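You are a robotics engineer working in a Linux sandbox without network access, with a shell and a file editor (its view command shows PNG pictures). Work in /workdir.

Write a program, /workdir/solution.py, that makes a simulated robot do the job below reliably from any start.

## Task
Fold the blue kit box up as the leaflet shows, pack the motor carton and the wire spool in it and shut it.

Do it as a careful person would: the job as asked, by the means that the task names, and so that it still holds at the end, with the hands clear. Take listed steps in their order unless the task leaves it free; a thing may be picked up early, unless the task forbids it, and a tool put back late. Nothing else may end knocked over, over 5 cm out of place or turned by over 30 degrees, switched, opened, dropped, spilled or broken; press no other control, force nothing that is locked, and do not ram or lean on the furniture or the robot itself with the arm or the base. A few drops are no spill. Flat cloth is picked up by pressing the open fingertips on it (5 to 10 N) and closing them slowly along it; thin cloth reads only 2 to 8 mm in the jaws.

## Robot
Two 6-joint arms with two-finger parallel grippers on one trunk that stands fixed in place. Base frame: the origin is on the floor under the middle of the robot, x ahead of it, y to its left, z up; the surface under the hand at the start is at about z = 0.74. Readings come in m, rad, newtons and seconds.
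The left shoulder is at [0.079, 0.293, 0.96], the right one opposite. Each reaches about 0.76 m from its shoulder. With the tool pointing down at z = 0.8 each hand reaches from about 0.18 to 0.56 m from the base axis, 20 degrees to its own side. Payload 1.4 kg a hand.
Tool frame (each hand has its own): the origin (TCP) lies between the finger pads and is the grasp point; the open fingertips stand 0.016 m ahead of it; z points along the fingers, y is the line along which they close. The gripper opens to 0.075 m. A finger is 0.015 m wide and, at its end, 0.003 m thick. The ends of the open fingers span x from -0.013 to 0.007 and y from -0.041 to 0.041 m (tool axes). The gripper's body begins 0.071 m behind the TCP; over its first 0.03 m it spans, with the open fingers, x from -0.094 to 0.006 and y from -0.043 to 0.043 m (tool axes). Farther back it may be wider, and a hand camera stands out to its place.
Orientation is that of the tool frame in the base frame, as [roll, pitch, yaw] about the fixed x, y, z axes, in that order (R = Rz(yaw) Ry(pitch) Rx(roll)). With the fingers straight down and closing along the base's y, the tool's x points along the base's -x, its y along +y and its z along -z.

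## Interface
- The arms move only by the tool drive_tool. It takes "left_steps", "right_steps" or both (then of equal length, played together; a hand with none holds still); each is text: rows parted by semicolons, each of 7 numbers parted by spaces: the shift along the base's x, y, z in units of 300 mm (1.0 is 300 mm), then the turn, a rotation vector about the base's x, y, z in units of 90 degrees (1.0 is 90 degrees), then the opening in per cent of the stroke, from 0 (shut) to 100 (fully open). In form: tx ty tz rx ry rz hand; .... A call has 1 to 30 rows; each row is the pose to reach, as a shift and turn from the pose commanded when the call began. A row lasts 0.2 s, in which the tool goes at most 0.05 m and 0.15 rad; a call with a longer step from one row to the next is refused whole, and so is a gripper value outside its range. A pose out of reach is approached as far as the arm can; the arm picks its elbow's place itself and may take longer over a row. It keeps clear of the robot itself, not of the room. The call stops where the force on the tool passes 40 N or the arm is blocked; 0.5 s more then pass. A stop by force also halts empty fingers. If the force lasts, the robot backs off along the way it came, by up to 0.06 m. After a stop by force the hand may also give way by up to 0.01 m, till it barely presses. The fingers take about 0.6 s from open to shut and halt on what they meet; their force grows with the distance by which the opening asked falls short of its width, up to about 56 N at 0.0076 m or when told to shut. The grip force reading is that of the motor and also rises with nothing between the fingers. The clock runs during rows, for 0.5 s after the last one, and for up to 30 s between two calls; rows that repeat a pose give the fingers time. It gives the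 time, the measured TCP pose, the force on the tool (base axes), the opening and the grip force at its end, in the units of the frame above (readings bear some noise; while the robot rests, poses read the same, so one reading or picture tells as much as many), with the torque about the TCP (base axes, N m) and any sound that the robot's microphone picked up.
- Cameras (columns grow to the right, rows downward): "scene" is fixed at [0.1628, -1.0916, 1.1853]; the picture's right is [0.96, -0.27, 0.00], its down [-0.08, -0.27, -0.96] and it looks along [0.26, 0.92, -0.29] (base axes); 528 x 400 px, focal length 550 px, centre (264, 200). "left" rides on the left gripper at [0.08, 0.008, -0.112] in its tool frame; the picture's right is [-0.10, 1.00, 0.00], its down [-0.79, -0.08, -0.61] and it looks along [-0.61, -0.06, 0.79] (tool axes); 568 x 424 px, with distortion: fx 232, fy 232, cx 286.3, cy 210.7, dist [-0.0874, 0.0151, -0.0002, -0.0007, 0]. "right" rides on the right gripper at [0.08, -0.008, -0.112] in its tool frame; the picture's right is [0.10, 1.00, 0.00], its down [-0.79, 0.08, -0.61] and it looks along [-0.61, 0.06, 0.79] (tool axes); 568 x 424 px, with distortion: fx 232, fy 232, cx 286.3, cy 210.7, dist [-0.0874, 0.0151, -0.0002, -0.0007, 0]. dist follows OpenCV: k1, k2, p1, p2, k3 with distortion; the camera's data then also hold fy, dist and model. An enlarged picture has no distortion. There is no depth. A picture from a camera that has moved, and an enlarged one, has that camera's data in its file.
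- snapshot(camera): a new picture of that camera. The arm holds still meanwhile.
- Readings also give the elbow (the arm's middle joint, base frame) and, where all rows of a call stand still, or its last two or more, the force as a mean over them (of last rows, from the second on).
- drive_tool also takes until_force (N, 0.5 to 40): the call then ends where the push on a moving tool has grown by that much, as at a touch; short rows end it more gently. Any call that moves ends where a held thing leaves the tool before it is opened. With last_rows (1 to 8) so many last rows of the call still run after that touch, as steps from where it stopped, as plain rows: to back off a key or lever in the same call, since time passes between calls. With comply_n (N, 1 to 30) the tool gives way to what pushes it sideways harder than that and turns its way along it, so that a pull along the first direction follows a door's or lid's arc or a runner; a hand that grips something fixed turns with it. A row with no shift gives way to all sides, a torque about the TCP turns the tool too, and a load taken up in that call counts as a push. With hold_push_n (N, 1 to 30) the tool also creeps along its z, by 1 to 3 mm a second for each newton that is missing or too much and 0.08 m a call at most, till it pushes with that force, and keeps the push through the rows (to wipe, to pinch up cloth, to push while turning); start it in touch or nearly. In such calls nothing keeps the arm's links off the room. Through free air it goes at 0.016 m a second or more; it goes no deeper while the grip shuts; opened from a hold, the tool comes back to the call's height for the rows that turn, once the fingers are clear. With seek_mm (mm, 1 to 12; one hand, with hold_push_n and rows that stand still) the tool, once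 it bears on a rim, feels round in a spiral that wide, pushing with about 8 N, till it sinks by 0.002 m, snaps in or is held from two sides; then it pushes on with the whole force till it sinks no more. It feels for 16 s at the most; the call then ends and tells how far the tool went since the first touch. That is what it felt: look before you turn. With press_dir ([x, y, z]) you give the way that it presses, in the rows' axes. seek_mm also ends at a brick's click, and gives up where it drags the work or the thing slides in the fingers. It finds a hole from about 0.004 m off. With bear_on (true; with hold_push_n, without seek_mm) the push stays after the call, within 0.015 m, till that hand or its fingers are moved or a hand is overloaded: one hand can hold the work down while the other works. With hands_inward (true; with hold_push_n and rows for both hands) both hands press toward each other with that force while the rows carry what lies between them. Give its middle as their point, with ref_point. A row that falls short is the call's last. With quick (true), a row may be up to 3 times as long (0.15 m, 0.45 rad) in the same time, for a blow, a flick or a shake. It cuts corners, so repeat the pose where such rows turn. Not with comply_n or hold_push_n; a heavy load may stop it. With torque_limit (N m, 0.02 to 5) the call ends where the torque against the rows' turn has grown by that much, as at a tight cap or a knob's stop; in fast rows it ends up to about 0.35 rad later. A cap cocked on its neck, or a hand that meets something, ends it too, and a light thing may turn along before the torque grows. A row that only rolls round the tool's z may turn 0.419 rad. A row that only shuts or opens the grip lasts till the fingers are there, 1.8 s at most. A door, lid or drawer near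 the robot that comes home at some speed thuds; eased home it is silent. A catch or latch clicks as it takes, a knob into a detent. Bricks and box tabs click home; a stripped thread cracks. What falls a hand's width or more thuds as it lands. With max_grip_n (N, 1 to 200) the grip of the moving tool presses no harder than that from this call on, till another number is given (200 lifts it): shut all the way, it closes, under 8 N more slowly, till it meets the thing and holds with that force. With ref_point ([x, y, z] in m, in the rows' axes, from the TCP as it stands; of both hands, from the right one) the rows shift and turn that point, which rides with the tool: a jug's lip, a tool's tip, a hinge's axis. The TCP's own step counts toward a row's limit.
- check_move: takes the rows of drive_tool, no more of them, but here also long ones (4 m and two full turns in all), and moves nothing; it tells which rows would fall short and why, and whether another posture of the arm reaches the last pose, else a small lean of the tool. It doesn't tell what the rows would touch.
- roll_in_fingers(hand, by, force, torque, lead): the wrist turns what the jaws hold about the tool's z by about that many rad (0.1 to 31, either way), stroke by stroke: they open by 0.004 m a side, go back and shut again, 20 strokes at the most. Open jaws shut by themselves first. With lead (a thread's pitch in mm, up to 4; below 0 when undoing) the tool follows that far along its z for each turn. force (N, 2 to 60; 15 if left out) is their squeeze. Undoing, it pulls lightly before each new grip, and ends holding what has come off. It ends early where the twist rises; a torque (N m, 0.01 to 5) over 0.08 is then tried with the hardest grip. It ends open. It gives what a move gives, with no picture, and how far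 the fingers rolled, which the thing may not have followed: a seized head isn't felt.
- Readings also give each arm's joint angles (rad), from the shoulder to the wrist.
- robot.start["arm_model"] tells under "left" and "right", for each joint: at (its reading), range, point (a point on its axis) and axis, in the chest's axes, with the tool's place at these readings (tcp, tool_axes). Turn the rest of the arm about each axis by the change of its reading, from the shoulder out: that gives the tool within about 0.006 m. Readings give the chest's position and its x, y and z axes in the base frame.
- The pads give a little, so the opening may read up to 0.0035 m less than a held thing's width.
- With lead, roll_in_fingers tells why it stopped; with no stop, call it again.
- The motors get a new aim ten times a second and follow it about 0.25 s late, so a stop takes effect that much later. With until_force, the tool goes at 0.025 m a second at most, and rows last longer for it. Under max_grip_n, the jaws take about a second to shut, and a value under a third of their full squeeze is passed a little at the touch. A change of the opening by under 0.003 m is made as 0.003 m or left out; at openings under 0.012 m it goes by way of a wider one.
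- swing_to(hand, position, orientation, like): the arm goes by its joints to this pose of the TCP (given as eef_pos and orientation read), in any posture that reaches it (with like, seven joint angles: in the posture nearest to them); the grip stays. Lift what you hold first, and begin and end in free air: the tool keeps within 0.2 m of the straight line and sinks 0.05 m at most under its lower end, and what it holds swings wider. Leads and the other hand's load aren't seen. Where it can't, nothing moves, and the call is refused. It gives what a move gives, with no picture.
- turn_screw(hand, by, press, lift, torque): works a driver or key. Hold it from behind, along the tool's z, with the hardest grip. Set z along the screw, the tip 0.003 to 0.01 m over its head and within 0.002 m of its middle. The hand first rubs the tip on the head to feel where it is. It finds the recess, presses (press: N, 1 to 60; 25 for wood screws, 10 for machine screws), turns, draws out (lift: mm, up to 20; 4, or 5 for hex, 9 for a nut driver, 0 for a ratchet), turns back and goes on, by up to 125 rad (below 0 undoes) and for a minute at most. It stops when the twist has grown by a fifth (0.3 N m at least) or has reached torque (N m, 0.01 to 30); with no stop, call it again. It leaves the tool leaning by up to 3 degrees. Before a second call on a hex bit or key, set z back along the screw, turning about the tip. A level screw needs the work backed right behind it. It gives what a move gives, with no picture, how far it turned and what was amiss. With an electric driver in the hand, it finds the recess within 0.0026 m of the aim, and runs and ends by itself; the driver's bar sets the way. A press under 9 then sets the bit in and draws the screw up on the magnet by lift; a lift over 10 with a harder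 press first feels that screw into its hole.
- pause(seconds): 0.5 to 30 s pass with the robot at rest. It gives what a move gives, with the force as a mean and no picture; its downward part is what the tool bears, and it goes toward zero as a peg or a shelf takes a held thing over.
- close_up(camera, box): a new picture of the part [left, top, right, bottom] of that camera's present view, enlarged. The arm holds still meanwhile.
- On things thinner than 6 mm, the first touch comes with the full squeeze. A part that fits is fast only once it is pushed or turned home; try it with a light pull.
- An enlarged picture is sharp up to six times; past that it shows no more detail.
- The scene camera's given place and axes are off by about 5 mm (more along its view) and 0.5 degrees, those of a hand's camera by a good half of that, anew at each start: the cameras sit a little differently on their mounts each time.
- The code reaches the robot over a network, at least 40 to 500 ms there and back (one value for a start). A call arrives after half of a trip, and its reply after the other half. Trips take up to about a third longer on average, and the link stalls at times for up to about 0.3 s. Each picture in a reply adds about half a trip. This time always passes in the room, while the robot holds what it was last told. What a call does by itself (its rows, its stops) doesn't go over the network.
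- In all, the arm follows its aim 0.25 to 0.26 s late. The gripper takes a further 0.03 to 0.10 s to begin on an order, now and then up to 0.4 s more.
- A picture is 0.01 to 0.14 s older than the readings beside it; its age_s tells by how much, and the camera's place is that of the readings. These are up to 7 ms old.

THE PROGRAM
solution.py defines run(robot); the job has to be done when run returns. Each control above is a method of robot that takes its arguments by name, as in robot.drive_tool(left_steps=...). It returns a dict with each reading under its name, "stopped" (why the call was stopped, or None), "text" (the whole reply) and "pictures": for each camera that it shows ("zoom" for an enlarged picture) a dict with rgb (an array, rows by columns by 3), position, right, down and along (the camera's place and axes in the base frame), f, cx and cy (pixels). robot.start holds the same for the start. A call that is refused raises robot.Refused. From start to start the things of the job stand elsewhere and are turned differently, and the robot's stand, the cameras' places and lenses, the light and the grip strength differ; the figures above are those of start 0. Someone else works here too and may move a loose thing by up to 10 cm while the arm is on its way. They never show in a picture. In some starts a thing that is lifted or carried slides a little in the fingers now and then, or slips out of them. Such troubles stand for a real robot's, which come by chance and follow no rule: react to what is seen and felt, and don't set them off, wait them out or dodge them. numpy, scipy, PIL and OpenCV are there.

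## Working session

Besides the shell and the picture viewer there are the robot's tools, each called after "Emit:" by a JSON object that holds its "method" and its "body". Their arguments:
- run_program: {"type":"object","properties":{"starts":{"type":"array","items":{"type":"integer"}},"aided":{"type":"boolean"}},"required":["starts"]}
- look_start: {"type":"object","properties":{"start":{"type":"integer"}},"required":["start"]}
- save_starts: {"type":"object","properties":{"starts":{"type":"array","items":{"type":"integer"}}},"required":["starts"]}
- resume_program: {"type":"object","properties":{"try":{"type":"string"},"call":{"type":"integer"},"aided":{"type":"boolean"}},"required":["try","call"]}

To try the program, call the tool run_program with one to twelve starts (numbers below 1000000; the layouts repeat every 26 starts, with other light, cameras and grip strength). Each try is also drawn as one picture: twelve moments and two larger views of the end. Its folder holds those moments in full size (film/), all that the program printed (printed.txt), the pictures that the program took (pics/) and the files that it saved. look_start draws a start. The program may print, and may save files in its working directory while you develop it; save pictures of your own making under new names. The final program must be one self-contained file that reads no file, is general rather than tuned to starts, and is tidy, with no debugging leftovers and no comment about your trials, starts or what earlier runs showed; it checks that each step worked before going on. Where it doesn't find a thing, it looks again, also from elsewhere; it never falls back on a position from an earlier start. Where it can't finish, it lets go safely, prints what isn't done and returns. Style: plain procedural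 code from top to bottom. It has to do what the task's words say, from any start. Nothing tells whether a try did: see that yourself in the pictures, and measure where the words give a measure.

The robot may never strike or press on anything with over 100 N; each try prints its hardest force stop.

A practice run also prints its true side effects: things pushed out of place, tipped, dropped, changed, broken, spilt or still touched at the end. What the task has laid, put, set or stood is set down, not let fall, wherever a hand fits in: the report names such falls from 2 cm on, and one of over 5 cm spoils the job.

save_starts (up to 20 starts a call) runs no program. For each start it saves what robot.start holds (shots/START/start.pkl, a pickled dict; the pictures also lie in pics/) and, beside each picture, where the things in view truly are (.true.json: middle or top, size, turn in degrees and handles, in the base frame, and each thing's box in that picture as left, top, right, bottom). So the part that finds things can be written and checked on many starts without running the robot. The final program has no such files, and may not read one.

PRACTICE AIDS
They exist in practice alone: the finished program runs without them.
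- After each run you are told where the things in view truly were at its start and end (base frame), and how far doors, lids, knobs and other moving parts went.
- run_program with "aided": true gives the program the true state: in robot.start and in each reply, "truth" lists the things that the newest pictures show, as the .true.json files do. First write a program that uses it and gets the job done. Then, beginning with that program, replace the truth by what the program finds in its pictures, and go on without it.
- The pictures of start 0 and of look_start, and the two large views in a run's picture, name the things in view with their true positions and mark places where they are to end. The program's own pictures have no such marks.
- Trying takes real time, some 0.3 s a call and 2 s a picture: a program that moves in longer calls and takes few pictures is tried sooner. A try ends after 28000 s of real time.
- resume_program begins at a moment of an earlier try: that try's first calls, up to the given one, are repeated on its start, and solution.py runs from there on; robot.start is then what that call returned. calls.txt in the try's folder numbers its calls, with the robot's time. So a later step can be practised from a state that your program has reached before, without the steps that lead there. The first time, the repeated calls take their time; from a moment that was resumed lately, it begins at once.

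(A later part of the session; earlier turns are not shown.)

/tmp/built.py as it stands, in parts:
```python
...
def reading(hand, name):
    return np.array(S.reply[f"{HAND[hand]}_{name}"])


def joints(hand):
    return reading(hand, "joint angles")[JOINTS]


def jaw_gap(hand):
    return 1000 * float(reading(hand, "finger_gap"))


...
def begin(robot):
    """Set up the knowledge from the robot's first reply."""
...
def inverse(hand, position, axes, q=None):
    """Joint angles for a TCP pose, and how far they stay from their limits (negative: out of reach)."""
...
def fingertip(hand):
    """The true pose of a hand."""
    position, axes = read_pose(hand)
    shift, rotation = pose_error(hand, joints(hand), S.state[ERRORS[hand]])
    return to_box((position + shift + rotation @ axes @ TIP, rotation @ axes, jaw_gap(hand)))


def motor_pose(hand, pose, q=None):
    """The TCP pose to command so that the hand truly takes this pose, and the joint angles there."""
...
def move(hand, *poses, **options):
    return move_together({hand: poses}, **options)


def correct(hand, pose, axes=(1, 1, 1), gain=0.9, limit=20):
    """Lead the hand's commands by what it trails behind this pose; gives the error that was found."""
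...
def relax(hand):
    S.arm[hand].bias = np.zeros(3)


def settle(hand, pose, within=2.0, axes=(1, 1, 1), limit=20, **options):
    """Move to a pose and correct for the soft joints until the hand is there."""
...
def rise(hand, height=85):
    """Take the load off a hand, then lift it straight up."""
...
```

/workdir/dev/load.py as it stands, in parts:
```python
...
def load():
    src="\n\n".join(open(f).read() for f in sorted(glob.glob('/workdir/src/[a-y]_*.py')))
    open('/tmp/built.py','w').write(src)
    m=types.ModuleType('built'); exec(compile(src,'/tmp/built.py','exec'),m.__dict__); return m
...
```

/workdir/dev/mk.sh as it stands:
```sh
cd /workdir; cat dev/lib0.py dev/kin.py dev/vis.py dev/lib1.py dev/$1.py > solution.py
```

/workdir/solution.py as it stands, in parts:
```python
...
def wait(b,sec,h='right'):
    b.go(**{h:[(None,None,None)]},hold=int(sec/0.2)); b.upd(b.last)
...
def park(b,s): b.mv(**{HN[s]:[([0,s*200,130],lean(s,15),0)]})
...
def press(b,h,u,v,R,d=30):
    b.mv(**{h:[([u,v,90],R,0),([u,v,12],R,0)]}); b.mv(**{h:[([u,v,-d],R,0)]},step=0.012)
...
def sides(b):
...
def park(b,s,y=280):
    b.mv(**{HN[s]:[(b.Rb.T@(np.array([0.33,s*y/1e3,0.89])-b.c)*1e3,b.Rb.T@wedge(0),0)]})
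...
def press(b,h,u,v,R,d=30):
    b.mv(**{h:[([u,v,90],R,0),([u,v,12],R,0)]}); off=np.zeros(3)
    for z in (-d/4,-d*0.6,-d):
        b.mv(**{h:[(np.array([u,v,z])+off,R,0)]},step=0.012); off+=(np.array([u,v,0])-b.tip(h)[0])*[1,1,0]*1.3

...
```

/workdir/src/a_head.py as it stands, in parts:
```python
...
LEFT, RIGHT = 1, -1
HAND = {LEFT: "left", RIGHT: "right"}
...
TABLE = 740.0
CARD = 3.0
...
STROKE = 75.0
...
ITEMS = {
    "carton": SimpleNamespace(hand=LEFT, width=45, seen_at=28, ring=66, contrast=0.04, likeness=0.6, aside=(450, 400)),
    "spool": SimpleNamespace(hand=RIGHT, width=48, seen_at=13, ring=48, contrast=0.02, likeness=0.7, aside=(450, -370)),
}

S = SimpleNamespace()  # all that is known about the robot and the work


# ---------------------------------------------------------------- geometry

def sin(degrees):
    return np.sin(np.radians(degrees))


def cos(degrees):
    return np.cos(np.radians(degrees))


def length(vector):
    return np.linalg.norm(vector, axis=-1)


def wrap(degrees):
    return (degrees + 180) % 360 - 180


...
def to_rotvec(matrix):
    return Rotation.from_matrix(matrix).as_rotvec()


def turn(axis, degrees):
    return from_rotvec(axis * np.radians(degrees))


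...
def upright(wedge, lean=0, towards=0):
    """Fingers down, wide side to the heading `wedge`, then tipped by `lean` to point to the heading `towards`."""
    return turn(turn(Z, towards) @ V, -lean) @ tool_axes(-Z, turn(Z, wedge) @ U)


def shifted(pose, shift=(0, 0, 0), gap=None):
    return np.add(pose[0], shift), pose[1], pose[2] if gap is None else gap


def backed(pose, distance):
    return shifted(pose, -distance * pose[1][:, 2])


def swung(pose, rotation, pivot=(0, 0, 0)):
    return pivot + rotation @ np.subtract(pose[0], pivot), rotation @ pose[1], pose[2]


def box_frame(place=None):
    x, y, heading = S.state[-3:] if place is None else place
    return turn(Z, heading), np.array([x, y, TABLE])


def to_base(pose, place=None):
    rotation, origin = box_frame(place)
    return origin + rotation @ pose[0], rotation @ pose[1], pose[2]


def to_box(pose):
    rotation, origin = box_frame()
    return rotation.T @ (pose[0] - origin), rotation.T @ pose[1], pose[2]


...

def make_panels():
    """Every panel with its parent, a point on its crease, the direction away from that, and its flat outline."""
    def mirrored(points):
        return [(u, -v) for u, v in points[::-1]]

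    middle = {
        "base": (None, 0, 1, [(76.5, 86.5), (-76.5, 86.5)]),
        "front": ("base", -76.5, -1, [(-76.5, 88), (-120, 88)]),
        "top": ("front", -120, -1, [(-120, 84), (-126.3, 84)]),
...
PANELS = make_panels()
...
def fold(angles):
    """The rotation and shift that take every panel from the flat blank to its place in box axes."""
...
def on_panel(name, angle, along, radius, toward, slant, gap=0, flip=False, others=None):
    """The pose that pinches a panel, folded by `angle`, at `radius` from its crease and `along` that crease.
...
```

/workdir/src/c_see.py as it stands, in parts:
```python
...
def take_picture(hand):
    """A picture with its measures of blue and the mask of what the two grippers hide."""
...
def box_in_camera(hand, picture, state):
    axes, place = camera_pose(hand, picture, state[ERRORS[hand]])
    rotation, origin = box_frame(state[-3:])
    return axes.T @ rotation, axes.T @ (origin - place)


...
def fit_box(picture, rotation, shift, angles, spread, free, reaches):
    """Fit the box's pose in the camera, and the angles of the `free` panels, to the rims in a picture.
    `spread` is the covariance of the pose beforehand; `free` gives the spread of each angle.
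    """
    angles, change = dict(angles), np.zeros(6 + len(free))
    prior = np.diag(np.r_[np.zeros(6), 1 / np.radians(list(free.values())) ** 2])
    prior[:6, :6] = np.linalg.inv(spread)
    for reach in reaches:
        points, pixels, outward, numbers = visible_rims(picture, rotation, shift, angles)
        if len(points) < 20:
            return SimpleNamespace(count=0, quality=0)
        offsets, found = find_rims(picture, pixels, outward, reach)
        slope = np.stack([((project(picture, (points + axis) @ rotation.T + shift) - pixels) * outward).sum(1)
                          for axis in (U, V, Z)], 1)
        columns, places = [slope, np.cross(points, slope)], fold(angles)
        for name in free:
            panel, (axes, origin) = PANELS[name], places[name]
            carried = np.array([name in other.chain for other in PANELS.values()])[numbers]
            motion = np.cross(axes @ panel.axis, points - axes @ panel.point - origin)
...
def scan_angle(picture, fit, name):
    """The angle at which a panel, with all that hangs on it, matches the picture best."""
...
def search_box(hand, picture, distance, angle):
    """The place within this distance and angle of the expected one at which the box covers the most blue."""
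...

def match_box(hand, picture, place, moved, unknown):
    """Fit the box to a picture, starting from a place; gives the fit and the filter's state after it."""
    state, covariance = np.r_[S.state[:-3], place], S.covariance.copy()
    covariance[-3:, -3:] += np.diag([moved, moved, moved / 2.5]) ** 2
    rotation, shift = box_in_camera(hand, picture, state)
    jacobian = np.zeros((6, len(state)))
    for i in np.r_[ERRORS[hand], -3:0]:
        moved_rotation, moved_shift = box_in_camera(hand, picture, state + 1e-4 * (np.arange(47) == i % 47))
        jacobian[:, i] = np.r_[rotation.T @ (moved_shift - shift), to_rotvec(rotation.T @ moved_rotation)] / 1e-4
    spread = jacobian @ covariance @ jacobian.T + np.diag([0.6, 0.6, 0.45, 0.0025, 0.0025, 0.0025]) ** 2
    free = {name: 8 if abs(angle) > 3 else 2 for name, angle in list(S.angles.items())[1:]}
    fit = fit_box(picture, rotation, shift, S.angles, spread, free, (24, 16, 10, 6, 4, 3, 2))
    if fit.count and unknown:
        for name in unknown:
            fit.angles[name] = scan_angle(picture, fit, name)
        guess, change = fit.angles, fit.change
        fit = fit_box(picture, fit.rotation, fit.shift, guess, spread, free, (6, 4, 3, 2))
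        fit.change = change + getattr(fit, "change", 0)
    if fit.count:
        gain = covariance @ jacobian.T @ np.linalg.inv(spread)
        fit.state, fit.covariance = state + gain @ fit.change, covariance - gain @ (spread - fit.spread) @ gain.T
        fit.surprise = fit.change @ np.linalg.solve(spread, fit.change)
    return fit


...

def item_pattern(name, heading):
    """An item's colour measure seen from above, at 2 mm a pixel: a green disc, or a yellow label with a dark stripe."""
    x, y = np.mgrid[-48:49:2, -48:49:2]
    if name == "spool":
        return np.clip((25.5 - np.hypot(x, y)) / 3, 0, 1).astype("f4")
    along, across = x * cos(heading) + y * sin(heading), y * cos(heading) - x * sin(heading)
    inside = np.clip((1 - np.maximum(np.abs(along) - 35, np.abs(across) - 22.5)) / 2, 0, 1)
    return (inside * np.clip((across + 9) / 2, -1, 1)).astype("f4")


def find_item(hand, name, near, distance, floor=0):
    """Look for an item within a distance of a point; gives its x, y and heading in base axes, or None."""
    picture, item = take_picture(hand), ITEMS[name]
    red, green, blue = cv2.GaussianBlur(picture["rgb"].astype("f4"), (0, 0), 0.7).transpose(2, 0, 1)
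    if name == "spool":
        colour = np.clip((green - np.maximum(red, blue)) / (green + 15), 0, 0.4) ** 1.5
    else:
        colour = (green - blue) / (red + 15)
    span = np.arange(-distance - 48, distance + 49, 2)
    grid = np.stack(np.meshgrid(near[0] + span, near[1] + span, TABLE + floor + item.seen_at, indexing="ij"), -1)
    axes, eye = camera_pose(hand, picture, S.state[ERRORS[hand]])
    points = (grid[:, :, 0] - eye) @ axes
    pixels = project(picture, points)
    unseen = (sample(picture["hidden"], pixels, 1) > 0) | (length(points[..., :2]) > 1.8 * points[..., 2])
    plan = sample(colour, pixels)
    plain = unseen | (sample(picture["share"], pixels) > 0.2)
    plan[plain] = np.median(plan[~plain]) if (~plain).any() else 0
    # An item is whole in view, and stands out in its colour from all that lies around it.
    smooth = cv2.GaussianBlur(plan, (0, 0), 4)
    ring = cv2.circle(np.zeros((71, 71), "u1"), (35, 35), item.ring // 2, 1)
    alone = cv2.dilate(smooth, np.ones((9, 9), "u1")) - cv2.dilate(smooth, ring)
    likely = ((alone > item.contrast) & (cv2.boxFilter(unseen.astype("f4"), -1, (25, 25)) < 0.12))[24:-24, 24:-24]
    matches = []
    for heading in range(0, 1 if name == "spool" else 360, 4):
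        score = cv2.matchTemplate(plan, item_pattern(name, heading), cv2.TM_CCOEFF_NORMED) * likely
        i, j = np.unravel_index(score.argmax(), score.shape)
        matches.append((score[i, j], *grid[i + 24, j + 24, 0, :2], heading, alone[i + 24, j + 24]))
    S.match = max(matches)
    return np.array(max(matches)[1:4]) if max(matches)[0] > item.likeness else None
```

```bash
cd /workdir; python - <<'E'
s=open('/workdir/src/a_head.py').read()
s=s.replace('''S = SimpleNamespace()  # all that is known about the robot and the work
''','''S = SimpleNamespace()  # all that is known about the robot and the work


class Unfinished(Exception):
    """The job cannot go on."""
''')
s=s.replace('''def make_panels():''','''def make_panels():''')
open('/workdir/src/a_head.py','w').write(s)

s=open('/workdir/src/c_see.py').read()
a=s.index('def match_box'); b=s.index('def item_pattern')
s=s[:a]+'''def match_box(hand, picture, place, moved, tipped, unknown):
    """Fit the box to a picture, starting from a place; gives the fit and the filter's state after it."""
    state, covariance = np.r_[S.state[:-3], place], S.covariance.copy()
    covariance[-3:, -3:] += np.diag([moved, moved, moved / 2.5]) ** 2
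    rotation, shift = box_in_camera(hand, picture, state)
    jacobian = np.zeros((6, len(state)))
    for i in np.r_[ERRORS[hand], 44:47]:
        moved_rotation, moved_shift = box_in_camera(hand, picture, state + 1e-4 * (np.arange(47) == i))
        jacobian[:, i] = np.r_[rotation.T @ (moved_shift - shift), to_rotvec(rotation.T @ moved_rotation)] / 1e-4
    noise = np.array([0.6, 0.6, 0.45, 0.0025, 0.0025, 0.0025]) + tipped * np.array([0, 0, 1.5, 0.017, 0.017, 0])
    spread = jacobian @ covariance @ jacobian.T + np.diag(noise ** 2)
    free = {name: 8 if abs(angle) > 3 else 2 for name, angle in list(S.angles.items())[1:]}
    fit = fit_box(picture, rotation, shift, S.angles, spread, free, (24, 16, 10, 6, 4, 3, 2))
    if fit.count and unknown:
        for name in unknown:
            fit.angles[name] = scan_angle(picture, fit, name)
        change, fit = fit.change, fit_box(picture, fit.rotation, fit.shift, fit.angles, spread, free, (6, 4, 3, 2))
        fit.change = fit.change + change
    gain = covariance @ jacobian.T @ np.linalg.inv(spread)
    fit.trusted = fit.count > 60 and fit.quality > 0.5 and fit.change @ np.linalg.solve(spread, fit.change) < 40
    if fit.trusted:
        fit.state, fit.covariance = state + gain @ fit.change, covariance - gain @ (spread - fit.spread) @ gain.T
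    return fit


def look(hand, *unknown, moved=10, tipped=0.3, distance=130, angle=45):
    """Find the box in this hand's picture; that also refines the arm's errors and the panels' angles.

    The box may have moved by about `moved`, and tipped by `tipped`; the `unknown` panels may be at any angle.
    """
    picture = take_picture(hand)
    fit = match_box(hand, picture, S.state[-3:], moved, tipped, unknown)
    if not fit.trusted or fit.quality < 0.7:
        other = match_box(hand, picture, search_box(hand, picture, distance, angle), 25, tipped, unknown)
        if other.trusted and (not fit.trusted or other.count > 1.15 * fit.count):
            fit = other
    if fit.trusted:
        S.state, S.covariance, S.angles = fit.state, fit.covariance, fit.angles
    return fit.trusted


'''+s[b:]
s=s.replace("return SimpleNamespace(count=0, quality=0)","return SimpleNamespace(count=0, quality=0, change=change[:6])")
s=s.replace('''    likely = ((alone > item.contrast) & (cv2.boxFilter(unseen.astype("f4"), -1, (25, 25)) < 0.12))[24:-24, 24:-24]
''','''    covered = [cv2.filter2D(unseen.astype("f4"), -1, part / part.sum()) for part in (np.ones((29, 29)), ring)]
    likely = ((alone > item.contrast) & (covered[0] < 0.05) & (covered[1] < 0.25))[24:-24, 24:-24]
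''')
open('/workdir/src/c_see.py','w').write(s)
E
cat > src/d_moves.py <<'E'
# ---------------------------------------------------------------- handling

SHOULDERS = {LEFT: np.array([60, 300]), RIGHT: np.array([60, -300])}
WALL_GRIP = np.array([-73.4, 10, 15]), upright(-90), 0


def outward(hand, point):
    """The heading and the distance of a point, in base axes, from this hand's shoulder."""
    x, y = point[:2] - SHOULDERS[hand]
    return np.degrees(np.arctan2(y, x)), np.hypot(x, y)


def over_table(hand, point, height, wedge=None, gap=0, lean=0):
    """A pose over a point in base axes, leaning as far as the reach demands; `wedge` may be turned half round."""
    heading, distance = outward(hand, np.array(point))
    wedge = heading if wedge is None else heading + wrap(2 * (wedge - heading)) / 2
    axes = upright(wedge, max(lean, (distance - 410) * 0.17), heading)
    return to_box((np.array([*point[:2], TABLE + height]), axes, gap))


def viewpoint(aim, wedge, lean, towards, distance=280):
    """The pose from which the camera sees a point just clear of the fingers; all is given in base axes."""
    axes = upright(wedge, lean, towards)
    return to_box((aim + axes @ ([-80, 0, 128] - distance * np.array([-0.45, 0, 0.89])), axes, 0))


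def inspect(hand, *unknown, aim=(0, 0, 0), **options):
    """Look at the box from above, and from other places if that fails."""
    rotation, origin = box_frame()
    for wedge, lean, distance in ((0, 20, 280), (-45, 25, 300), (30, 20, 340)):
        travel(hand, viewpoint(origin + rotation @ aim + 50 * hand * V, wedge * hand, lean, -60 * hand, distance))
        if look(hand, *unknown, **options):
            return
    raise Unfinished("the box is not to be seen")


def hold_down(hand, point, depth, axes=None):
    """Keep the box in place with one hand, and find it with the other; False if it has been moved meanwhile."""
    press(hand, point, box_frame()[0].T @ upright(0, 22, -72 * hand) if axes is None else axes, depth)
    inspect(-hand)
    return length(fingertip(hand)[0] - point) < 18


def withdraw(hand):
    rise(hand)
    park(hand)


def holds_card(hand):
    return 1 < jaw_gap(hand) < 6


def scoop(hand, name, along, toward, width):
    """Slide the lower finger under a panel whose edge stands a little off the table, and pinch it."""
    def pinch(radius, gap):
        return on_panel(name, 32, along, radius, toward, 22, gap, others={"front": 0, "top": 0})

    def low(radius, height):
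        away = PANELS[name].away
        return shifted(pinch(0, 45), 23.7 * (Z * cos(32) - away * sin(32)) + radius * away + (height - 1.5) * Z)

    travel(hand, low(width + 35, 60))
    move(hand, low(width + 22, 20))
    move(hand, low(width + 16, 0), step=10)
    move(hand, low(width + 16, 5.5))
    settle(hand, low(17, 5), 3, (1, 1, 0), step=6)
    relax(hand)
    normal = Z * cos(32) - PANELS[name].away * sin(32)
    move(hand, *(shifted(pinch(14, gap), gap / 2 * normal) for gap in (34, 22, 10, 0)), dwell=0.6)
    return holds_card(hand)


def grasp(hand, pose, gap=40, distance=70):
    """Come along the fingers with open jaws, and shut them at a pose."""
    pose = shifted(pose, gap=gap)
    travel(hand, backed(pose, distance))
    settle(hand, pose, 3)
    set_jaws(hand, 0, max_grip_n=200)


def let_go(hand, gap=24, distance=70):
    """Take the load off the fingers, open them and back away."""
    relax(hand)
    pose = shifted(fingertip(hand), gap=S.arm[hand].command[2])
    move(hand, pose)
    set_jaws(hand, gap, 0.4, max_grip_n=200)
    move(hand, backed(shifted(pose, gap=gap), distance))


def steps(first, last, step=7.5):
    return np.linspace(first, last, int(abs(last - first) / step) + 2)[1:]


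def overfold(hand, name, pose_at, first, last, rest, sink=0):
    """Swing a pinched panel too far, wait until its crease has set, and let it go where it should rest."""
    move(hand, *(shifted(pose_at(angle), -sink * Z) for angle in steps(first, last)), dwell=4)
    move(hand, *(pose_at(angle) for angle in steps(last, rest)))
    let_go(hand)
    S.angles[name] = rest


def carried(pose, place, share=1):
    """A pose that is fixed to the box, when that has gone a share of the way to a place in base axes."""
    return to_box(to_base(pose, S.state[-3:] + share * (np.array(place) - S.state[-3:])))


def pitched(pose, angle):
    """A pose that is fixed to the box, when that is tipped forward over its front edge."""
    return shifted(swung(pose, turn(V, -angle), -77 * U), -angle / 6 * Z)


def is_at(place, distance=15, angle=5):
    return length(S.state[-3:-1] - place[:2]) < distance and abs(S.state[-1] - place[2]) < angle


def take_box(place):
    """Grip the front wall with the right hand, slide the box to a place and hold it down there."""
    inspect(RIGHT)
    grasp(RIGHT, WALL_GRIP, distance=85)
    if not 6 < jaw_gap(RIGHT) < 13:
        return False
    relax(RIGHT)
    move(RIGHT, shifted(WALL_GRIP, 3 * Z))
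    settle(RIGHT, shifted(carried(WALL_GRIP, place), 3 * Z), 4, (1, 1, 0), step=20)
    S.state[-3:] = place
    move(RIGHT, shifted(WALL_GRIP, -14 * Z))
    return 6 < jaw_gap(RIGHT) < 13


def locate(name):
    """Find an item, first where it was seen last and then all over its side of the table."""
    hand = ITEMS[name].hand
    spots = [(x, y * hand) for x, y in ((430, 260), (430, 130), (430, 390), (530, 230), (330, 260), (480, 0))]
    for spot in [S.items[name][:2]] * (name in S.items) + spots:
        travel(hand, backed(over_table(hand, spot, 0, gap=STROKE), 150))
        place = find_item(hand, name, spot, 170)
        if place is not None:
            S.items[name] = place
            return
    raise Unfinished(f"the {name} is not to be seen")


def holds_item(name):
    return abs(jaw_gap(ITEMS[name].hand) - ITEMS[name].width) < 7


def pick(name):
    """Take an item from the table, after a last look from right above it."""
    hand = ITEMS[name].hand
    locate(name)
    for _ in range(4):
        expected = S.items[name]
        wedge = expected[2] if name == "carton" else None
        travel(hand, backed(over_table(hand, expected, 5, wedge, STROKE), 125))
        place = find_item(hand, name, expected, 120)
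        if place is None:
            locate(name)
            continue
        S.items[name] = place
        if length(place[:2] - expected[:2]) < 15:
            pose = over_table(hand, place, 5, place[2] if name == "carton" else None, STROKE)
            settle(hand, backed(pose, 40), 3)
            move(hand, pose, step=15)
            if fingertip(hand)[0][2] < 15:
                set_jaws(hand, 0, 1, max_grip_n=20)
                if holds_item(name):
                    return True
            let_go(hand, STROKE)
    return False


def put(name, *way):
    """Carry the held item along a way and set it down at the last pose; False if it slipped out."""
    hand = ITEMS[name].hand
    relax(hand)
    for pose in [shifted(fingertip(hand), 14 * Z, 0), *way[:-1]]:
        settle(hand, pose, 4, step=22)
        if not holds_item(name):
            break
    else:
        move(hand, way[-1], step=10)
    held = holds_item(name)
    S.items[name] = to_base(fingertip(hand))[0]
    let_go(hand, min(STROKE, ITEMS[name].width + 20), 90)
    return held
E
cat > src/e_steps.py <<'E'
# ---------------------------------------------------------------- the steps

# Places of the box, as x, y and heading, at which the arms can reach what each step needs.
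LENGTHWISE = 380, 0, 0
CROSSWISE = 385, -20, 88
LID_TO_LEFT_ARM = 430, -55, 103
LID_AWAY = 420, -60, 55


def find_blank():
    for hand in HAND:
        park(hand)
    found = 0
    for hand in HAND:
        for x, y, wedge in ((440, 50, 0), (440, -30, -50), (480, 120, 20), (400, -100, 0)):
            travel(hand, viewpoint(np.array([x, y * hand, TABLE]), wedge * hand, 20, -45 * hand, 340))
            if look(hand, moved=3 if found else 60, tipped=0, distance=190, angle=70):
                found += 1
                if found % 2 == 0:
                    break
        park(hand)
    return found >= 3


def set_aside(name):
    """Move an item out of the way of the blank, close over the table."""
    hand, spot = ITEMS[name].hand, ITEMS[name].aside
    locate(name)
    if length(S.items[name][:2] - spot) > 45 and pick(name):
        put(name, over_table(hand, spot, 19), over_table(hand, spot, 3))
        locate(name)
    park(hand)
    return length(S.items[name][:2] - spot) <= 45


def lay_straight():
    """Drag the blank into place with a fingertip on each of its sides."""
    inspect(RIGHT, tipped=0)
    if not is_at(LENGTHWISE):
        park(RIGHT)
        start, way = S.state[-3:].copy(), LENGTHWISE - S.state[-3:]
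        spots = {hand: (np.array([-55, 108 * hand, 0]), np.eye(3), 0) for hand in HAND}
        axes = {hand: over_table(hand, to_base(spots[hand])[0], 0, lean=10)[1] for hand in HAND}

        def fingers(share, height):
            place = start + way * [min(1, 1.5 * share), min(1, 1.5 * share), share]
            return {hand: [(carried(spots[hand], place)[0] + height * Z, axes[hand], 0)] for hand in HAND}

        for hand, poses in fingers(0, 60).items():
            travel(hand, poses[0])
        move_together(fingers(0, 12))
        move_together(fingers(0, -4), step=8)
        count = int(max(length(way[:2]) / 15, abs(way[2]) / 7)) + 1
        for share in np.minimum(1, np.arange(1, count + 5) / count):
            move_together(fingers(share, -4), step=10)
            errors = [correct(hand, fingers(share, -4)[hand][0], (1, 1, 0), 0.7, 30) for hand in HAND]
            if share == 1 and max(errors) < 4:
                break
        for hand in HAND:
            relax(hand)
        move_together({hand: [shifted(fingertip(hand), height * Z, 0) for height in (2, 70)] for hand in HAND})
        S.state[-3:] = LENGTHWISE
        park(LEFT)
        inspect(RIGHT, tipped=0, moved=20)
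    return is_at(LENGTHWISE)


def calibrate():
    """Look at the blank in many postures, which tells how each arm departs from its readings."""
    views = ((0, 15, -45), (55, 25, -20), (10, 45, -90), (-60, 45, -130), (-140, 30, -45), (-100, 20, -90),
             (-90, 40, 10), (-20, 35, 40))
    found = {}
    for hand in (RIGHT, LEFT):
        found[hand] = 0
        for wedge, lean, towards in views:
            travel(hand, viewpoint(box_frame()[1] + 20 * U, wedge * hand, lean, towards * hand))
            found[hand] += look(hand, moved=0.1, tipped=0)
        park(hand)
    return min(found.values()) >= 5


def lever_blank():
    """With the left side held down, catch the right edge on a finger pad and flick it up, so that it stays raised."""
    def finger(v, z):
        axes = upright(0, 10, 90)
        return np.array([-20, v, z]) + 38.7 * axes[:, 1], axes, STROKE

    travel(RIGHT, finger(-155, 45))
    move(RIGHT, finger(-145, -6), step=8)
    move(RIGHT, finger(-110, -4), step=4)
    arc = [finger(86.5 - 216.5 * cos(a) + 20 * cos(a / 2), 4 + 216.5 * sin(a) - 20 * sin(a / 2))
           for a in (10, 21, 33, 42)]
    move(RIGHT, *arc, *arc[-1:] * 5, *arc[-2::-1], finger(-150, 45), step=145, quick=True)
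    move(RIGHT, finger(-150, 90))
    inspect(RIGHT, tipped=4)


def side_pose(side, angle):
    return on_panel(HAND[side] + " side", angle, -20, 16, U, 25)


def take_side(side):
    name = HAND[side] + " side"
    if S.angles[name] < 40:
        return 32 * scoop(side, name, -20, U, 43)
    grasp(side, side_pose(side, S.angles[name]))
    return S.angles[name] * holds_card(side)


def fold_right_side():
    """Fold the right side up; lifting the blank by it first also starts the left side's crease."""
    inspect(LEFT, "left side", "right side")
    if not hold_down(LEFT, (-10, 112, CARD), 29):
        return False
    if S.angles["right side"] < 10:
        lever_blank()
    if not take_side(RIGHT):
        return False

    def lifted(tilt, angle):
        return shifted(side_pose(RIGHT, angle), 173 * np.array([0, 1 - cos(tilt), sin(tilt)]))

    move(RIGHT, *(lifted(*pair) for pair in ((10, 40), (20, 50), (30, 60), (36, 70))), dwell=2)
    withdraw(LEFT)
    move(RIGHT, *(lifted(*pair) for pair in ((24, 70), (12, 75), (0, 80))))
    overfold(RIGHT, "right side", lambda angle: side_pose(RIGHT, angle), 80, 140, 80, 7)
    S.angles["left side"] = 16
    inspect(RIGHT, "right side", "left side")
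    return S.angles["right side"] > 70 and S.angles["left side"] > 8


def fold_left_side():
    inspect(RIGHT, "left side")
    if not hold_down(RIGHT, (10, -40, CARD), 21):
        return False
    angle = take_side(LEFT)
    if not angle:
        return False
    withdraw(RIGHT)
    overfold(LEFT, "left side", lambda angle: side_pose(LEFT, angle), angle, 140, 80, 7)
    inspect(LEFT, "left side")
    return S.angles["left side"] > 70


def square_side(side):
    """Fold a side still farther with the other hand, which reaches it from across the base."""
    name, hand = HAND[side] + " side", -side
    park(side)
    inspect(hand, name)

    def pose_at(angle):
        return on_panel(name, angle, -10, 24, U, np.interp(angle, [80, 140], [18, 4]))

    grasp(hand, pose_at(S.angles[name]))
    if not holds_card(hand):
        return False
    overfold(hand, name, pose_at, S.angles[name], 152, 86, 4)
    inspect(hand, name)
    return S.angles[name] > 76


def roll_flap(hand, name, along, radius, toward, first, last, flip=False, slant=90):
    """Pinch an ear or a wing with the fingers along its crease, and fold it by rolling the wrist."""
    def pose_at(angle):
        return on_panel(name, angle, along, radius, toward, slant, flip=flip)

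    first = max(first, S.angles[name])
    grasp(hand, (pose_at((first + 2 * S.angles[name]) / 3)[0], pose_at(first)[1], 0), distance=75)
    if not holds_card(hand):
        return False
    overfold(hand, name, pose_at, first, last, 0.58 * last)
    return True


def fold_front_ear(side):
    name = HAND[side] + " front ear"
    inspect(-side, name)
    if not hold_down(-side, (30, -40 * side, CARD), 21):
        return False
    if not roll_flap(side, name, 106 * side, 35, -side * V, 24, 160, slant=86):
        return False
    inspect(side, name)
    withdraw(-side)
    return S.angles[name] > 84


def turn_crosswise():
    """Turn the box by its right side; tipping it forward meanwhile starts the front wall's crease."""
    park(LEFT)
    inspect(RIGHT, "front")

    def pose_at(angle):
        return on_panel("right side", angle, -10, 16, U, 12)

    angle = S.angles["right side"]
    grasp(RIGHT, pose_at(angle))
    if not holds_card(RIGHT):
        return False
    relax(RIGHT)
    way = ((10, 0), (18, 0.1), (20, 0.3), (20, 0.5), (20, 0.7), (22, 0.85), (27, 1))
    poses = [carried(pitched(pose_at(angle + share * (95 - angle)), pitch), CROSSWISE, share) for pitch, share in way]
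    move(RIGHT, *poses)
    correct(RIGHT, poses[-1], (1, 1, 0))
    S.state[-3:] = CROSSWISE
    move(RIGHT, pitched(pose_at(95), 27), dwell=2)
    move(RIGHT, *(pitched(pose_at(95), pitch) for pitch in (15, 7, 0)))
    let_go(RIGHT, 40)
    S.angles["front"] = 10
    inspect(RIGHT, "front", moved=20)
    return is_at(CROSSWISE, 25, 7) and S.angles["front"] > 6


def crease_front_wall():
    """Raise the front wall by the inner wall's edge, then fold the inner wall over."""
    def pose_at(front, inner, gap=0):
        return on_panel("inner", inner / 2, 10, 14, -V, 25, gap, others={"front": front, "top": inner / 2})

    inspect(LEFT, "front", "inner")
    if not hold_down(LEFT, (55, 0, CARD), 33):
        return False
    if S.angles["front"] + S.angles["inner"] < 40:
        scoop(RIGHT, "inner", 10, -V, 44.5)
    else:
        grasp(RIGHT, pose_at(S.angles["front"], S.angles["top"] + S.angles["inner"]))
    if not holds_card(RIGHT):
        return False
    relax(RIGHT)
    move(RIGHT, *(shifted(pose_at(angle, 10), angle / 8 * U) for angle in (30, 50, 70, 90, 98)), dwell=3)
    move(RIGHT, pose_at(80, 10), pose_at(58, 10))
    withdraw(LEFT)
    move(RIGHT, *(shifted(pose_at(front, inner), -inner / 12 * Z)
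                  for front, inner in ((40, 45), (20, 85), (5, 120), (0, 148))), dwell=3)
    move(RIGHT, *(shifted(pose_at(front, inner), -4 * Z) for front, inner in ((20, 110), (35, 85), (45, 80))))
    let_go(RIGHT)
    S.angles.update(front=51, top=5, inner=62)
    inspect(RIGHT, "front", "inner")
    return S.angles["front"] > 38 and S.angles["top"] + S.angles["inner"] > 50


def lock_front_wall():
    """Curl the wall over the ears between the open jaws, then press its top down until the tabs click home."""
    def straddle(u, z, lean, gap):
        axes = upright(-90, lean, 0)
        return np.array([u, -35, z]) - gap / 2 * axes[:, 1], axes, gap

    inspect(LEFT, "front", "inner")
    if not hold_down(LEFT, (55, 0, CARD), 33):
        return False
    travel(RIGHT, straddle(-130, 120, 46, 54))
    move(RIGHT, straddle(-112, 72, 46, 54))
    for row in ((-88, 68, 46, 54), (-60, 62, 46, 54), (-41, 52, 46, 54), (-41, 46, 42, 50), (-42.5, 40.5, 37, 45),
                (-44, 35, 32, 40), (-47.5, 29.5, 27, 35), (-51, 25, 22, 30), (-55, 21, 17, 25), (-61.5, 16, 7, 17),
                (-67, 14, 0, 11)):
        settle(RIGHT, straddle(*row), 3.5, limit=45, step=20)
    set_jaws(RIGHT, 0, 1)
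    relax(RIGHT)
    move(RIGHT, shifted(fingertip(RIGHT), -8 * Z, 0), dwell=1, max_grip_n=3)
    rise(LEFT)
    S.angles.update({"front": 90, "top": 70, "inner": 110, "left side": 88, "right side": 88,
                     "left front ear": 90, "right front ear": 90})
    if not S.clicks:
        point, axes = np.array([-73, 62, 47]), upright(180, 30, -90)
        travel(LEFT, (point + 75 * Z, axes, 0))
        look(LEFT, tipped=1)
        press(LEFT, point, axes, 45)
        for grip, depth in ((1, 45), (1, 58), (1, 70)):
            correct(LEFT, (point, axes, 0), (1, 1, 0))
            if not S.clicks:
                move(LEFT, (point - depth * Z, axes, 0), step=8)
                set_jaws(RIGHT, 0, 2.4, max_grip_n=grip)
        rise(LEFT)
    park(LEFT)
    let_go(RIGHT, 40, 85)
    S.angles.update(top=82, inner=98)
    inspect(RIGHT)
    return S.clicks > 0


def fold_back_ear(side):
    name = HAND[side] + " back ear"
    park(LEFT)
    inspect(RIGHT, name)
    if not hold_down(RIGHT, (-62, 10, 44), 28, upright(-90, 50, 0)):
        return False
    if not roll_flap(LEFT, name, 106.5 * side, 36 if side == LEFT else 41, -side * V, 20 * (side == LEFT), 162,
                     flip=side == RIGHT):
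        return False
    inspect(LEFT, name)
    rise(RIGHT, 100)
    return S.angles[name] > 84


def behind_lid(angle, radius):
    """The left fingertip on the outside of the lid, where that and the back wall stand in one plane."""
    point = np.array([76.5 + radius * cos(angle) + 7 * sin(angle), 10, 1.5 + radius * sin(angle) - 7 * cos(angle)])
    return point, upright(-90, 90 - min(angle + 27, 60), 180), 0


def reach_under_lid():
    pose = behind_lid(9, 172)
    travel(LEFT, shifted(pose, (95, 0, 130)))
    move(LEFT, shifted(pose, (80, 0, 12)), shifted(pose, (50, 0, 3)), pose)


def raise_back_wall():
    """Tip the box forward, so that a finger gets under the lid, and push lid and back wall upright."""
    park(LEFT)
    if not take_box(LID_TO_LEFT_ARM):
        return False
    inspect(LEFT, "back", aim=(80, 0, 40))
    move(RIGHT, pitched(WALL_GRIP, 16))
    reach_under_lid()
    move(RIGHT, shifted(WALL_GRIP, -14 * Z))
    arc = ((25, 180), (45, 190), (70, 190), (85, 170), (92, 140), (98, 120), (106, 110))
    move(LEFT, *(behind_lid(*pair) for pair in arc), step=20, dwell=4)
    move(LEFT, *(behind_lid(*pair) for pair in ((90, 150), (70, 200), (60, 260))))
    S.angles.update(back=42, lid=7)
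    inspect(LEFT, "back", aim=(100, 0, 90))
    return S.angles["back"] > 28


def fold_wing(side):
    name = HAND[side] + " wing"
    if not roll_flap(LEFT, name, 228, 24, -U, 15 * (side == LEFT), 150):
        return False
    inspect(LEFT, name, aim=(100, 0, 90))
    return S.angles[name] > 76


def fold_lid_flap():
    """Bring the lid down by its flap, fold that over against the table, and raise the lid again."""
    def pose_at(back, flap, lid=0):
        return on_panel("flap", flap, 25, 16, -V, 15, others={"back": back, "lid": lid})

    back, flap = S.angles["back"], S.angles["flap"]
    grasp(LEFT, pose_at(back, flap, S.angles["lid"]))
    if not holds_card(LEFT):
        return False
    relax(LEFT)
    move(LEFT, *(pose_at(back * (1 - share), flap + share * (80 - flap)) for share in (0.25, 0.5, 0.75, 1)))
    move(LEFT, *(shifted(pose_at(0, angle), -5 * Z) for angle in steps(80, 139)), dwell=4)
    move(LEFT, pose_at(0, 110), pose_at(5, 85), pose_at(20, 80), pose_at(48, 76), dwell=3)
    move(LEFT, pose_at(26, 80))
    let_go(LEFT)
    S.angles.update(back=20, lid=6, flap=77)
    inspect(LEFT, "back", "flap", aim=(100, 0, 60))
    return S.angles["flap"] > 62


def move_box(place):
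    park(LEFT)
    if S.arm[RIGHT].command[2] == 0 and 6 < jaw_gap(RIGHT) < 13:
        let_go(RIGHT, 40, 85)
    take_box(place)
    let_go(RIGHT, 40, 85)
    inspect(RIGHT)
    return is_at(place, 20, 6)


def pack(name):
    """Carry an item close over the table, lift it just over the wall and set it down in the box."""
    hand = ITEMS[name].hand
    inspect(hand)
    park(-hand)
    if not pick(name):
        return False
    spot, outside = ((10, 35, 0), (0, 150, 0)) if hand == LEFT else ((-5, -38, 0), (-135, -38, 0))
    rotation, origin = box_frame()
    spot, outside, wedge = origin + rotation @ spot, origin + rotation @ outside, S.state[-1] - 90
    put(name, *(over_table(hand, point, height, wedge)
                for point, height in ((outside, 19), (outside, 62), (spot, 62), (spot, 5))))
    travel(hand, backed(over_table(hand, spot, 0, gap=STROKE), 150))
    place = find_item(hand, name, spot, 40, CARD)
    park(hand)
    return place is not None


def on_lid(angle):
    """The left fingertip on the middle of the lid, where the back wall is upright."""
    point = np.array([76.5 - 80 * sin(angle) + 6 * cos(angle), 10, 45 + 80 * cos(angle) + 6 * sin(angle)])
    return point, upright(-90, 90 - min(50 + 0.6 * angle, 75), 180), 0


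def on_flap(lid, flap):
    """The right fingertip on the outside of the lid's flap."""
    rotation, shift = fold({**S.angles, "back": 90, "lid": lid, "flap": flap})["flap"]
    return rotation @ [283, 10, -4] + shift, upright(-90, 45, 0), 0


def lid_angle():
    """How far the lid is down, going by the height of the left fingertip on it."""
    return np.degrees(np.arccos(np.clip((fingertip(LEFT)[0][2] - 50.5) / 80, -1, 1)))


def shut_lid():
    """Push the lid over with the left hand, while the right one stops the box and then tucks the flap in."""
    inspect(RIGHT, "back")
    stop = np.array([-85, 10, 6]), upright(-90, 25, 0), 0
    travel(RIGHT, shifted(stop, (-15, 0, 80)))
    move(RIGHT, shifted(stop, (-8, 0, 8)))
    settle(RIGHT, stop)
    reach_under_lid()
    move(LEFT, *(behind_lid(*pair) for pair in ((30, 172), (50, 172), (70, 170), (85, 150), (92, 130))), step=20)
    move(LEFT, *(shifted(on_lid(angle), -angle / 6 * U) for angle in (10, 25, 40, 55, 65)), step=15)
    move(RIGHT, shifted(stop, (-20, 0, 14)), (np.array([-115, 10, 70]), upright(-90, 45, 0), 0))
    settle(LEFT, on_lid(68), 2.5, (0.3, 0, 1), 30)
    S.angles.update({"back": 90, "lid": lid_angle(), "left wing": 86, "right wing": 86})
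    look(RIGHT, tipped=1)
    for flap in (70, 88, 100, 108):
        settle(RIGHT, on_flap(lid_angle(), flap), 3, limit=30, step=10)
    for _ in range(8):
        angle = min(lid_angle() + 4, 82)
        poses = {LEFT: [on_lid(angle)], RIGHT: [on_flap(angle, 105)]}
        move_together(poses, step=6)
        correct(LEFT, poses[LEFT][0], (0, 0, 1), limit=45)
        correct(RIGHT, poses[RIGHT][0], gain=0.6, limit=30)
        if lid_angle() > 78:
            break
    relax(RIGHT)
    away = fingertip(RIGHT)
    move(RIGHT, shifted(away, (-15, 0, 14), 0), shifted(away, (-55, 0, 60), 0), step=10)
    for angle in (84, 87, 90, 92, 92, 92):
        if lid_angle() < 91:
            S.arm[LEFT].bias[2] *= 0.8
            move(LEFT, on_lid(angle), step=5)
            correct(LEFT, on_lid(angle), (0, 0, 1), 0.6, 45)
    wait(LEFT, 3)
    withdraw(LEFT)
    S.angles.update(lid=90, flap=88)
    inspect(RIGHT, "lid")
    park(RIGHT)
    return S.angles["lid"] > 85


STEPS = [
    ("find the blank", find_blank),
    ("move the carton out of the way", lambda: set_aside("carton")),
    ("move the spool out of the way", lambda: set_aside("spool")),
    ("lay the blank straight", lay_straight),
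    ("calibrate the hands", calibrate),
    ("fold the right side up", fold_right_side),
    ("fold the left side up", fold_left_side),
    ("square the right side", lambda: square_side(RIGHT)),
    ("square the left side", lambda: square_side(LEFT)),
    ("fold the left front ear in", lambda: fold_front_ear(LEFT)),
    ("fold the right front ear in", lambda: fold_front_ear(RIGHT)),
    ("turn the box", turn_crosswise),
    ("fold the front wall up", crease_front_wall),
    ("roll the front wall over and lock it", lock_front_wall),
    ("fold the left back ear in", lambda: fold_back_ear(LEFT)),
    ("fold the right back ear in", lambda: fold_back_ear(RIGHT)),
    ("fold the back wall up", raise_back_wall),
    ("fold the left wing", lambda: fold_wing(LEFT)),
    ("fold the right wing", lambda: fold_wing(RIGHT)),
    ("fold the lid's flap", fold_lid_flap),
    ("turn the box for packing", lambda: move_box(LID_AWAY)),
    ("pack the carton", lambda: pack("carton")),
    ("pack the spool", lambda: pack("spool")),
    ("turn the box for shutting", lambda: move_box(LID_TO_LEFT_ARM)),
    ("shut the lid", shut_lid),
]


def clear_hands():
    """Let go of whatever is held, and take both hands off the work."""
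    for hand in HAND:
        if jaw_gap(hand) > 1 and S.arm[hand].command[2] == 0:
            let_go(hand, min(STROKE, jaw_gap(hand) + 25))
        withdraw(hand)


def attempt(step):
    for _ in range(3):
        if step():
            return True
        clear_hands()
    return False


def run(robot):
    begin(robot)
    for number, (_, step) in enumerate(STEPS):
        try:
            done = attempt(step)
        except (Unfinished, robot.Refused) as reason:
            print(f"Stopped: {reason}")
            clear_hands()
            done = False
        if not done:
            print("Not done: " + "; ".join(text for text, _ in STEPS[number:]))
            return
    print("The box is folded, packed and shut.")
E
cat > dev/harness.py <<'E'
# ---- dev harness
import pickle, time, sys, traceback
np.set_printoptions(precision=1, suppress=True, linewidth=220)
_LOG = open('log.txt', 'w'); _T = {}; _N = [0]
_SH = {'left side':'sL','right side':'sR','left front ear':'feL','right front ear':'feR','left back ear':'beL','right back ear':'beR','front':'fr','top':'top','inner':'in','back':'bk','flap':'flap','lid':'lid','left wing':'wL','right wing':'wR'}
_TN = {'front wall':'front','wall top':'top','inner wall':'inner','back wall':'back','lid flap':'flap','left lid wing':'left wing','right lid wing':'right wing'}
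def say(*a): print(*a, file=_LOG, flush=True)
class _Robot:
    def __init__(s, r): s.r = r; s.start = r.start; s.Refused = r.Refused; s.up(r.start)
    def up(s, rep):
        for t in rep.get('truth', []): _T[t['name']] = t
        _T['fresh'] = [t['name'] for t in rep.get('truth', [])]
    def __getattr__(s, k):
        def f(**kw):
            _N[0] += 1; rep = getattr(s.r, k)(**kw); s.up(rep)
            if k == 'drive_tool':
                odd = [l for l in rep['text'].split('\n') if ': [' not in l and not l.startswith(('time','left_','right_','truth'))]
                if odd: say('   !', _N[0], ' | '.join(odd)[:200])
            return rep
        return f
def _true():
    A = {_TN.get(k[13:], k[13:]): t['now'] for k, t in _T.items() if k != 'fresh' and 'now' in t and k in _T['fresh']}
    t = _T.get('blue kit box')
    return (None, A, 0) if t is None else (np.r_[np.array(t['centre'][:2]) * 1e3, wrap(t['yaw'] + 90)], A, t['tilt'])
def _state():
    p, A, tilt = _true()
    if p is None: return ''
    d = p - S.state[-3:] - getattr(S, 'off', 0); d[:2] = (box_frame()[0].T @ np.r_[d[:2], 0])[:2]
    last = getattr(S, 'lastA', {}); ch = {k: a for k, a in A.items() if abs(a - last.get(k, 0)) >= 1.5}; S.lastA = {**last, **ch}
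    return 'box(%.0f,%.0f,%.0f,t%.0f) ' % (*d, tilt) + ' '.join('%s=%.0f' % (_SH[k], a) for k, a in ch.items())
_mt = move_together
def move_together(paths, **o):
    low = {h: min(inverse(h, *motor_pose(h, p, joints(h))[0][:2], joints(h))[1] for p in ps[-1:] + ps[:1]) for h, ps in paths.items()}
    ok = _mt(paths, **o)
    for h, ps in paths.items():
        say(' ', _N[0], HAND[h][0], '%.0f %.0f %.0f' % tuple(ps[-1][0]), '> %.0f %.0f %.0f' % tuple(fingertip(h)[0]), 'b%.0f,%.0f,%.0f' % tuple(box_frame()[0].T @ S.arm[h].bias) if length(S.arm[h].bias) > 0 else '',
            'F%.0f,%.0f,%.0f' % tuple(box_frame()[0].T @ reading(h, 'force')), 'g%.0f' % jaw_gap(h), _state(), '' if ok else 'CUT', 'REACH %.2f' % low[h] if low[h] < 0.04 else '')
    return ok
_tr = travel
def travel(h, pose, **o):
    mg = inverse(h, *motor_pose(h, pose)[0][:2])[1]; ok = _tr(h, pose, **o)
    say(' ', _N[0], HAND[h][0], 'travel %.0f %.0f %.0f' % tuple(pose[0]), '> %.0f %.0f %.0f' % tuple(fingertip(h)[0]), _state(), '' if ok else 'CUT', 'REACH %.2f' % mg if mg < 0.04 else '')
    return ok
_sj = set_jaws
def set_jaws(h, gap, *a, **o):
    ok = _sj(h, gap, *a, **o); say(' ', _N[0], HAND[h][0], 'jaws %.0f > %.1f' % (gap, jaw_gap(h)), _state()); return ok
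_mb = match_box; _F = []
def match_box(*a):
    f = _mb(*a); _F.append('%d/%.2f%s' % (f.count, f.quality, '' if f.trusted else '?')); return f
_lk = look
def look(h, *unknown, **o):
    _F.clear(); n = _N[0] + 1; keep = {k: v for k, v in vars(S).items() if k != 'robot'}
    keep = pickle.dumps((keep, h, unknown, o, n)); t0 = time.process_time()
    ok = _lk(h, *unknown, **o); p, A, tilt = _true(); e = ''
    pickle.dump((keep, p, A), _LOOKS); _LOOKS.flush()
    if p is not None:
        if o.get('moved') == 0.1: S.off = p - S.state[-3:]
        e = 'err %s ' % (S.state[-3:] - p + getattr(S, 'off', 0)) + ' '.join('%s %.0f/%.0f' % (_SH[k], S.angles[k], a) for k, a in A.items() if abs(S.angles[k] - a) > 3 or k in unknown)
    else: e = ' '.join('%s %.0f' % (_SH[k], S.angles[k]) for k in unknown)
    say('LOOK', n, HAND[h][0], *_F, 'ok' if ok else 'FAILED', S.state[-3:], e, 'cpu%.1f' % (time.process_time() - t0))
    return ok
_fi = find_item
def find_item(h, name, *a):
    r = _fi(h, name, *a); t = _T.get('motor carton' if name == 'carton' else 'wire spool')
    say('ITEM', _N[0], name, r, '%.2f c%.2f' % (S.match[0], S.match[4]), 'true %s z%.0f t%s' % (np.r_[np.array(t['centre'][:2]) * 1e3, t['yaw']] - getattr(S, 'off', 0), t['centre'][2] * 1e3, t['tilt']) if t else '')
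    return r
def zoom(point=(0, 0, 30), size=350):
    c = S.scene; d = to_base((np.array(point, float), np.eye(3), 0))[0] / 1e3 - c['position']; z = d @ c['along']
    u = c['cx'] + c['f'] * (d @ c['right']) / z; v = c['cy'] + c['f'] * (d @ c['down']) / z; w = c['f'] * size / 1e3 / z / 2; hh = w * 400 / 528
    S.robot.close_up(camera='scene', box=[int(max(0, u - w)), int(max(0, v - hh)), int(min(528, u + w)), int(min(400, v + hh))])
_LOOKS = open('looks.pkl', 'wb')
def run(robot):
    r = _Robot(robot); first = 0; t0 = time.time()
    if RESUME:
        keep, first, _N[0] = pickle.load(open('/workdir/runs/%s/stage%02d.pkl' % RESUME, 'rb')); vars(S).update(keep); S.robot = r
        S.reply = {**S.reply, **{k: v for k, v in robot.start.items() if k.startswith(('left', 'right'))}}
    else:
        begin(r); S.scene = {k: v for k, v in robot.start['pictures']['scene'].items() if k != 'rgb'}
        S.reply = {k: v for k, v in S.reply.items() if k != 'pictures'}
    summary = []
    for number, (text, step) in list(enumerate(STEPS))[first:STOP]:
        pickle.dump(({k: v for k, v in vars(S).items() if k != 'robot'}, number, _N[0]), open('stage%02d.pkl' % number, 'wb'))
        say('#### stage', number, text, 'call', _N[0], 'time', S.reply['time'], 'real %.0f' % (time.time() - t0)); tries = [0]
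        def counted():
            tries[0] += 1
            if tries[0] > 1: say('#### again', number, 'call', _N[0])
            if tries[0] > TRIES: raise Unfinished('dev limit')
            return step()
        try: done = attempt(counted)
        except Exception as e:
            say(traceback.format_exc()); print('stage', number, repr(e)[:150]); done = False
        if tries[0] > 1: summary.append('%d x%d' % (number, tries[0]))
        if not done: print('FAILED stage', number, text, 'call', _N[0]); break
    else:
        number += 1
        pickle.dump(({k: v for k, v in vars(S).items() if k != 'robot'}, number, _N[0]), open('stage%02d.pkl' % number, 'wb'))
    say('#### end', number, 'call', _N[0], 'time', S.reply['time'], 'real %.0f' % (time.time() - t0))
    print('end', number, 'calls', _N[0], 'retries', summary)
E
cat > dev/b.sh <<'E'
# usage: b.sh STOP TRIES [run stage] [extra.py]   builds the dev program;  b.sh final builds the final one
cd /workdir
python - "$@" <<'P'
import sys,glob,pickle
src="\n\n".join(open(f).read() for f in sorted(glob.glob('src/[a-y]_*.py')))
a=sys.argv[1:]
if a[0]!='final':
    extra=''
    if a[-1].endswith('.py'): extra=open(a.pop()).read()
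    res=(a[2],int(a[3])) if len(a)>2 else None
    src+="\nSTOP=%d; TRIES=%d; RESUME=%r\n"%(int(a[0]),int(a[1]),res)+open('dev/harness.py').read()+"\n"+extra
    if res: print('resume',res[0],'call',pickle.load(open('runs/%s/stage%02d.pkl'%res,'rb'))[2])
else:
    src=src.replace("    S.match = max(matches)\n","")
compile(src,'s','exec'); open('solution.py','w').write(src)
P
E
sh dev/b.sh 9 2; python -m pyflakes solution.py 2>&1 | head; head -5 runs/057_start14/calls.txt | cut -c1-150; tail -3 runs/057_start14/calls.txt | cut -c1-150
```

```text
python3.13: No module named pyflakes
1 0.2 s snapshot
2 3.1 s drive_tool
3 6.8 s drive_tool
4 10.7 s drive_tool
5 12.7 s drive_tool
415 736.1 s close_up
416 757.0 s pause
417 757.2 s close_up
```

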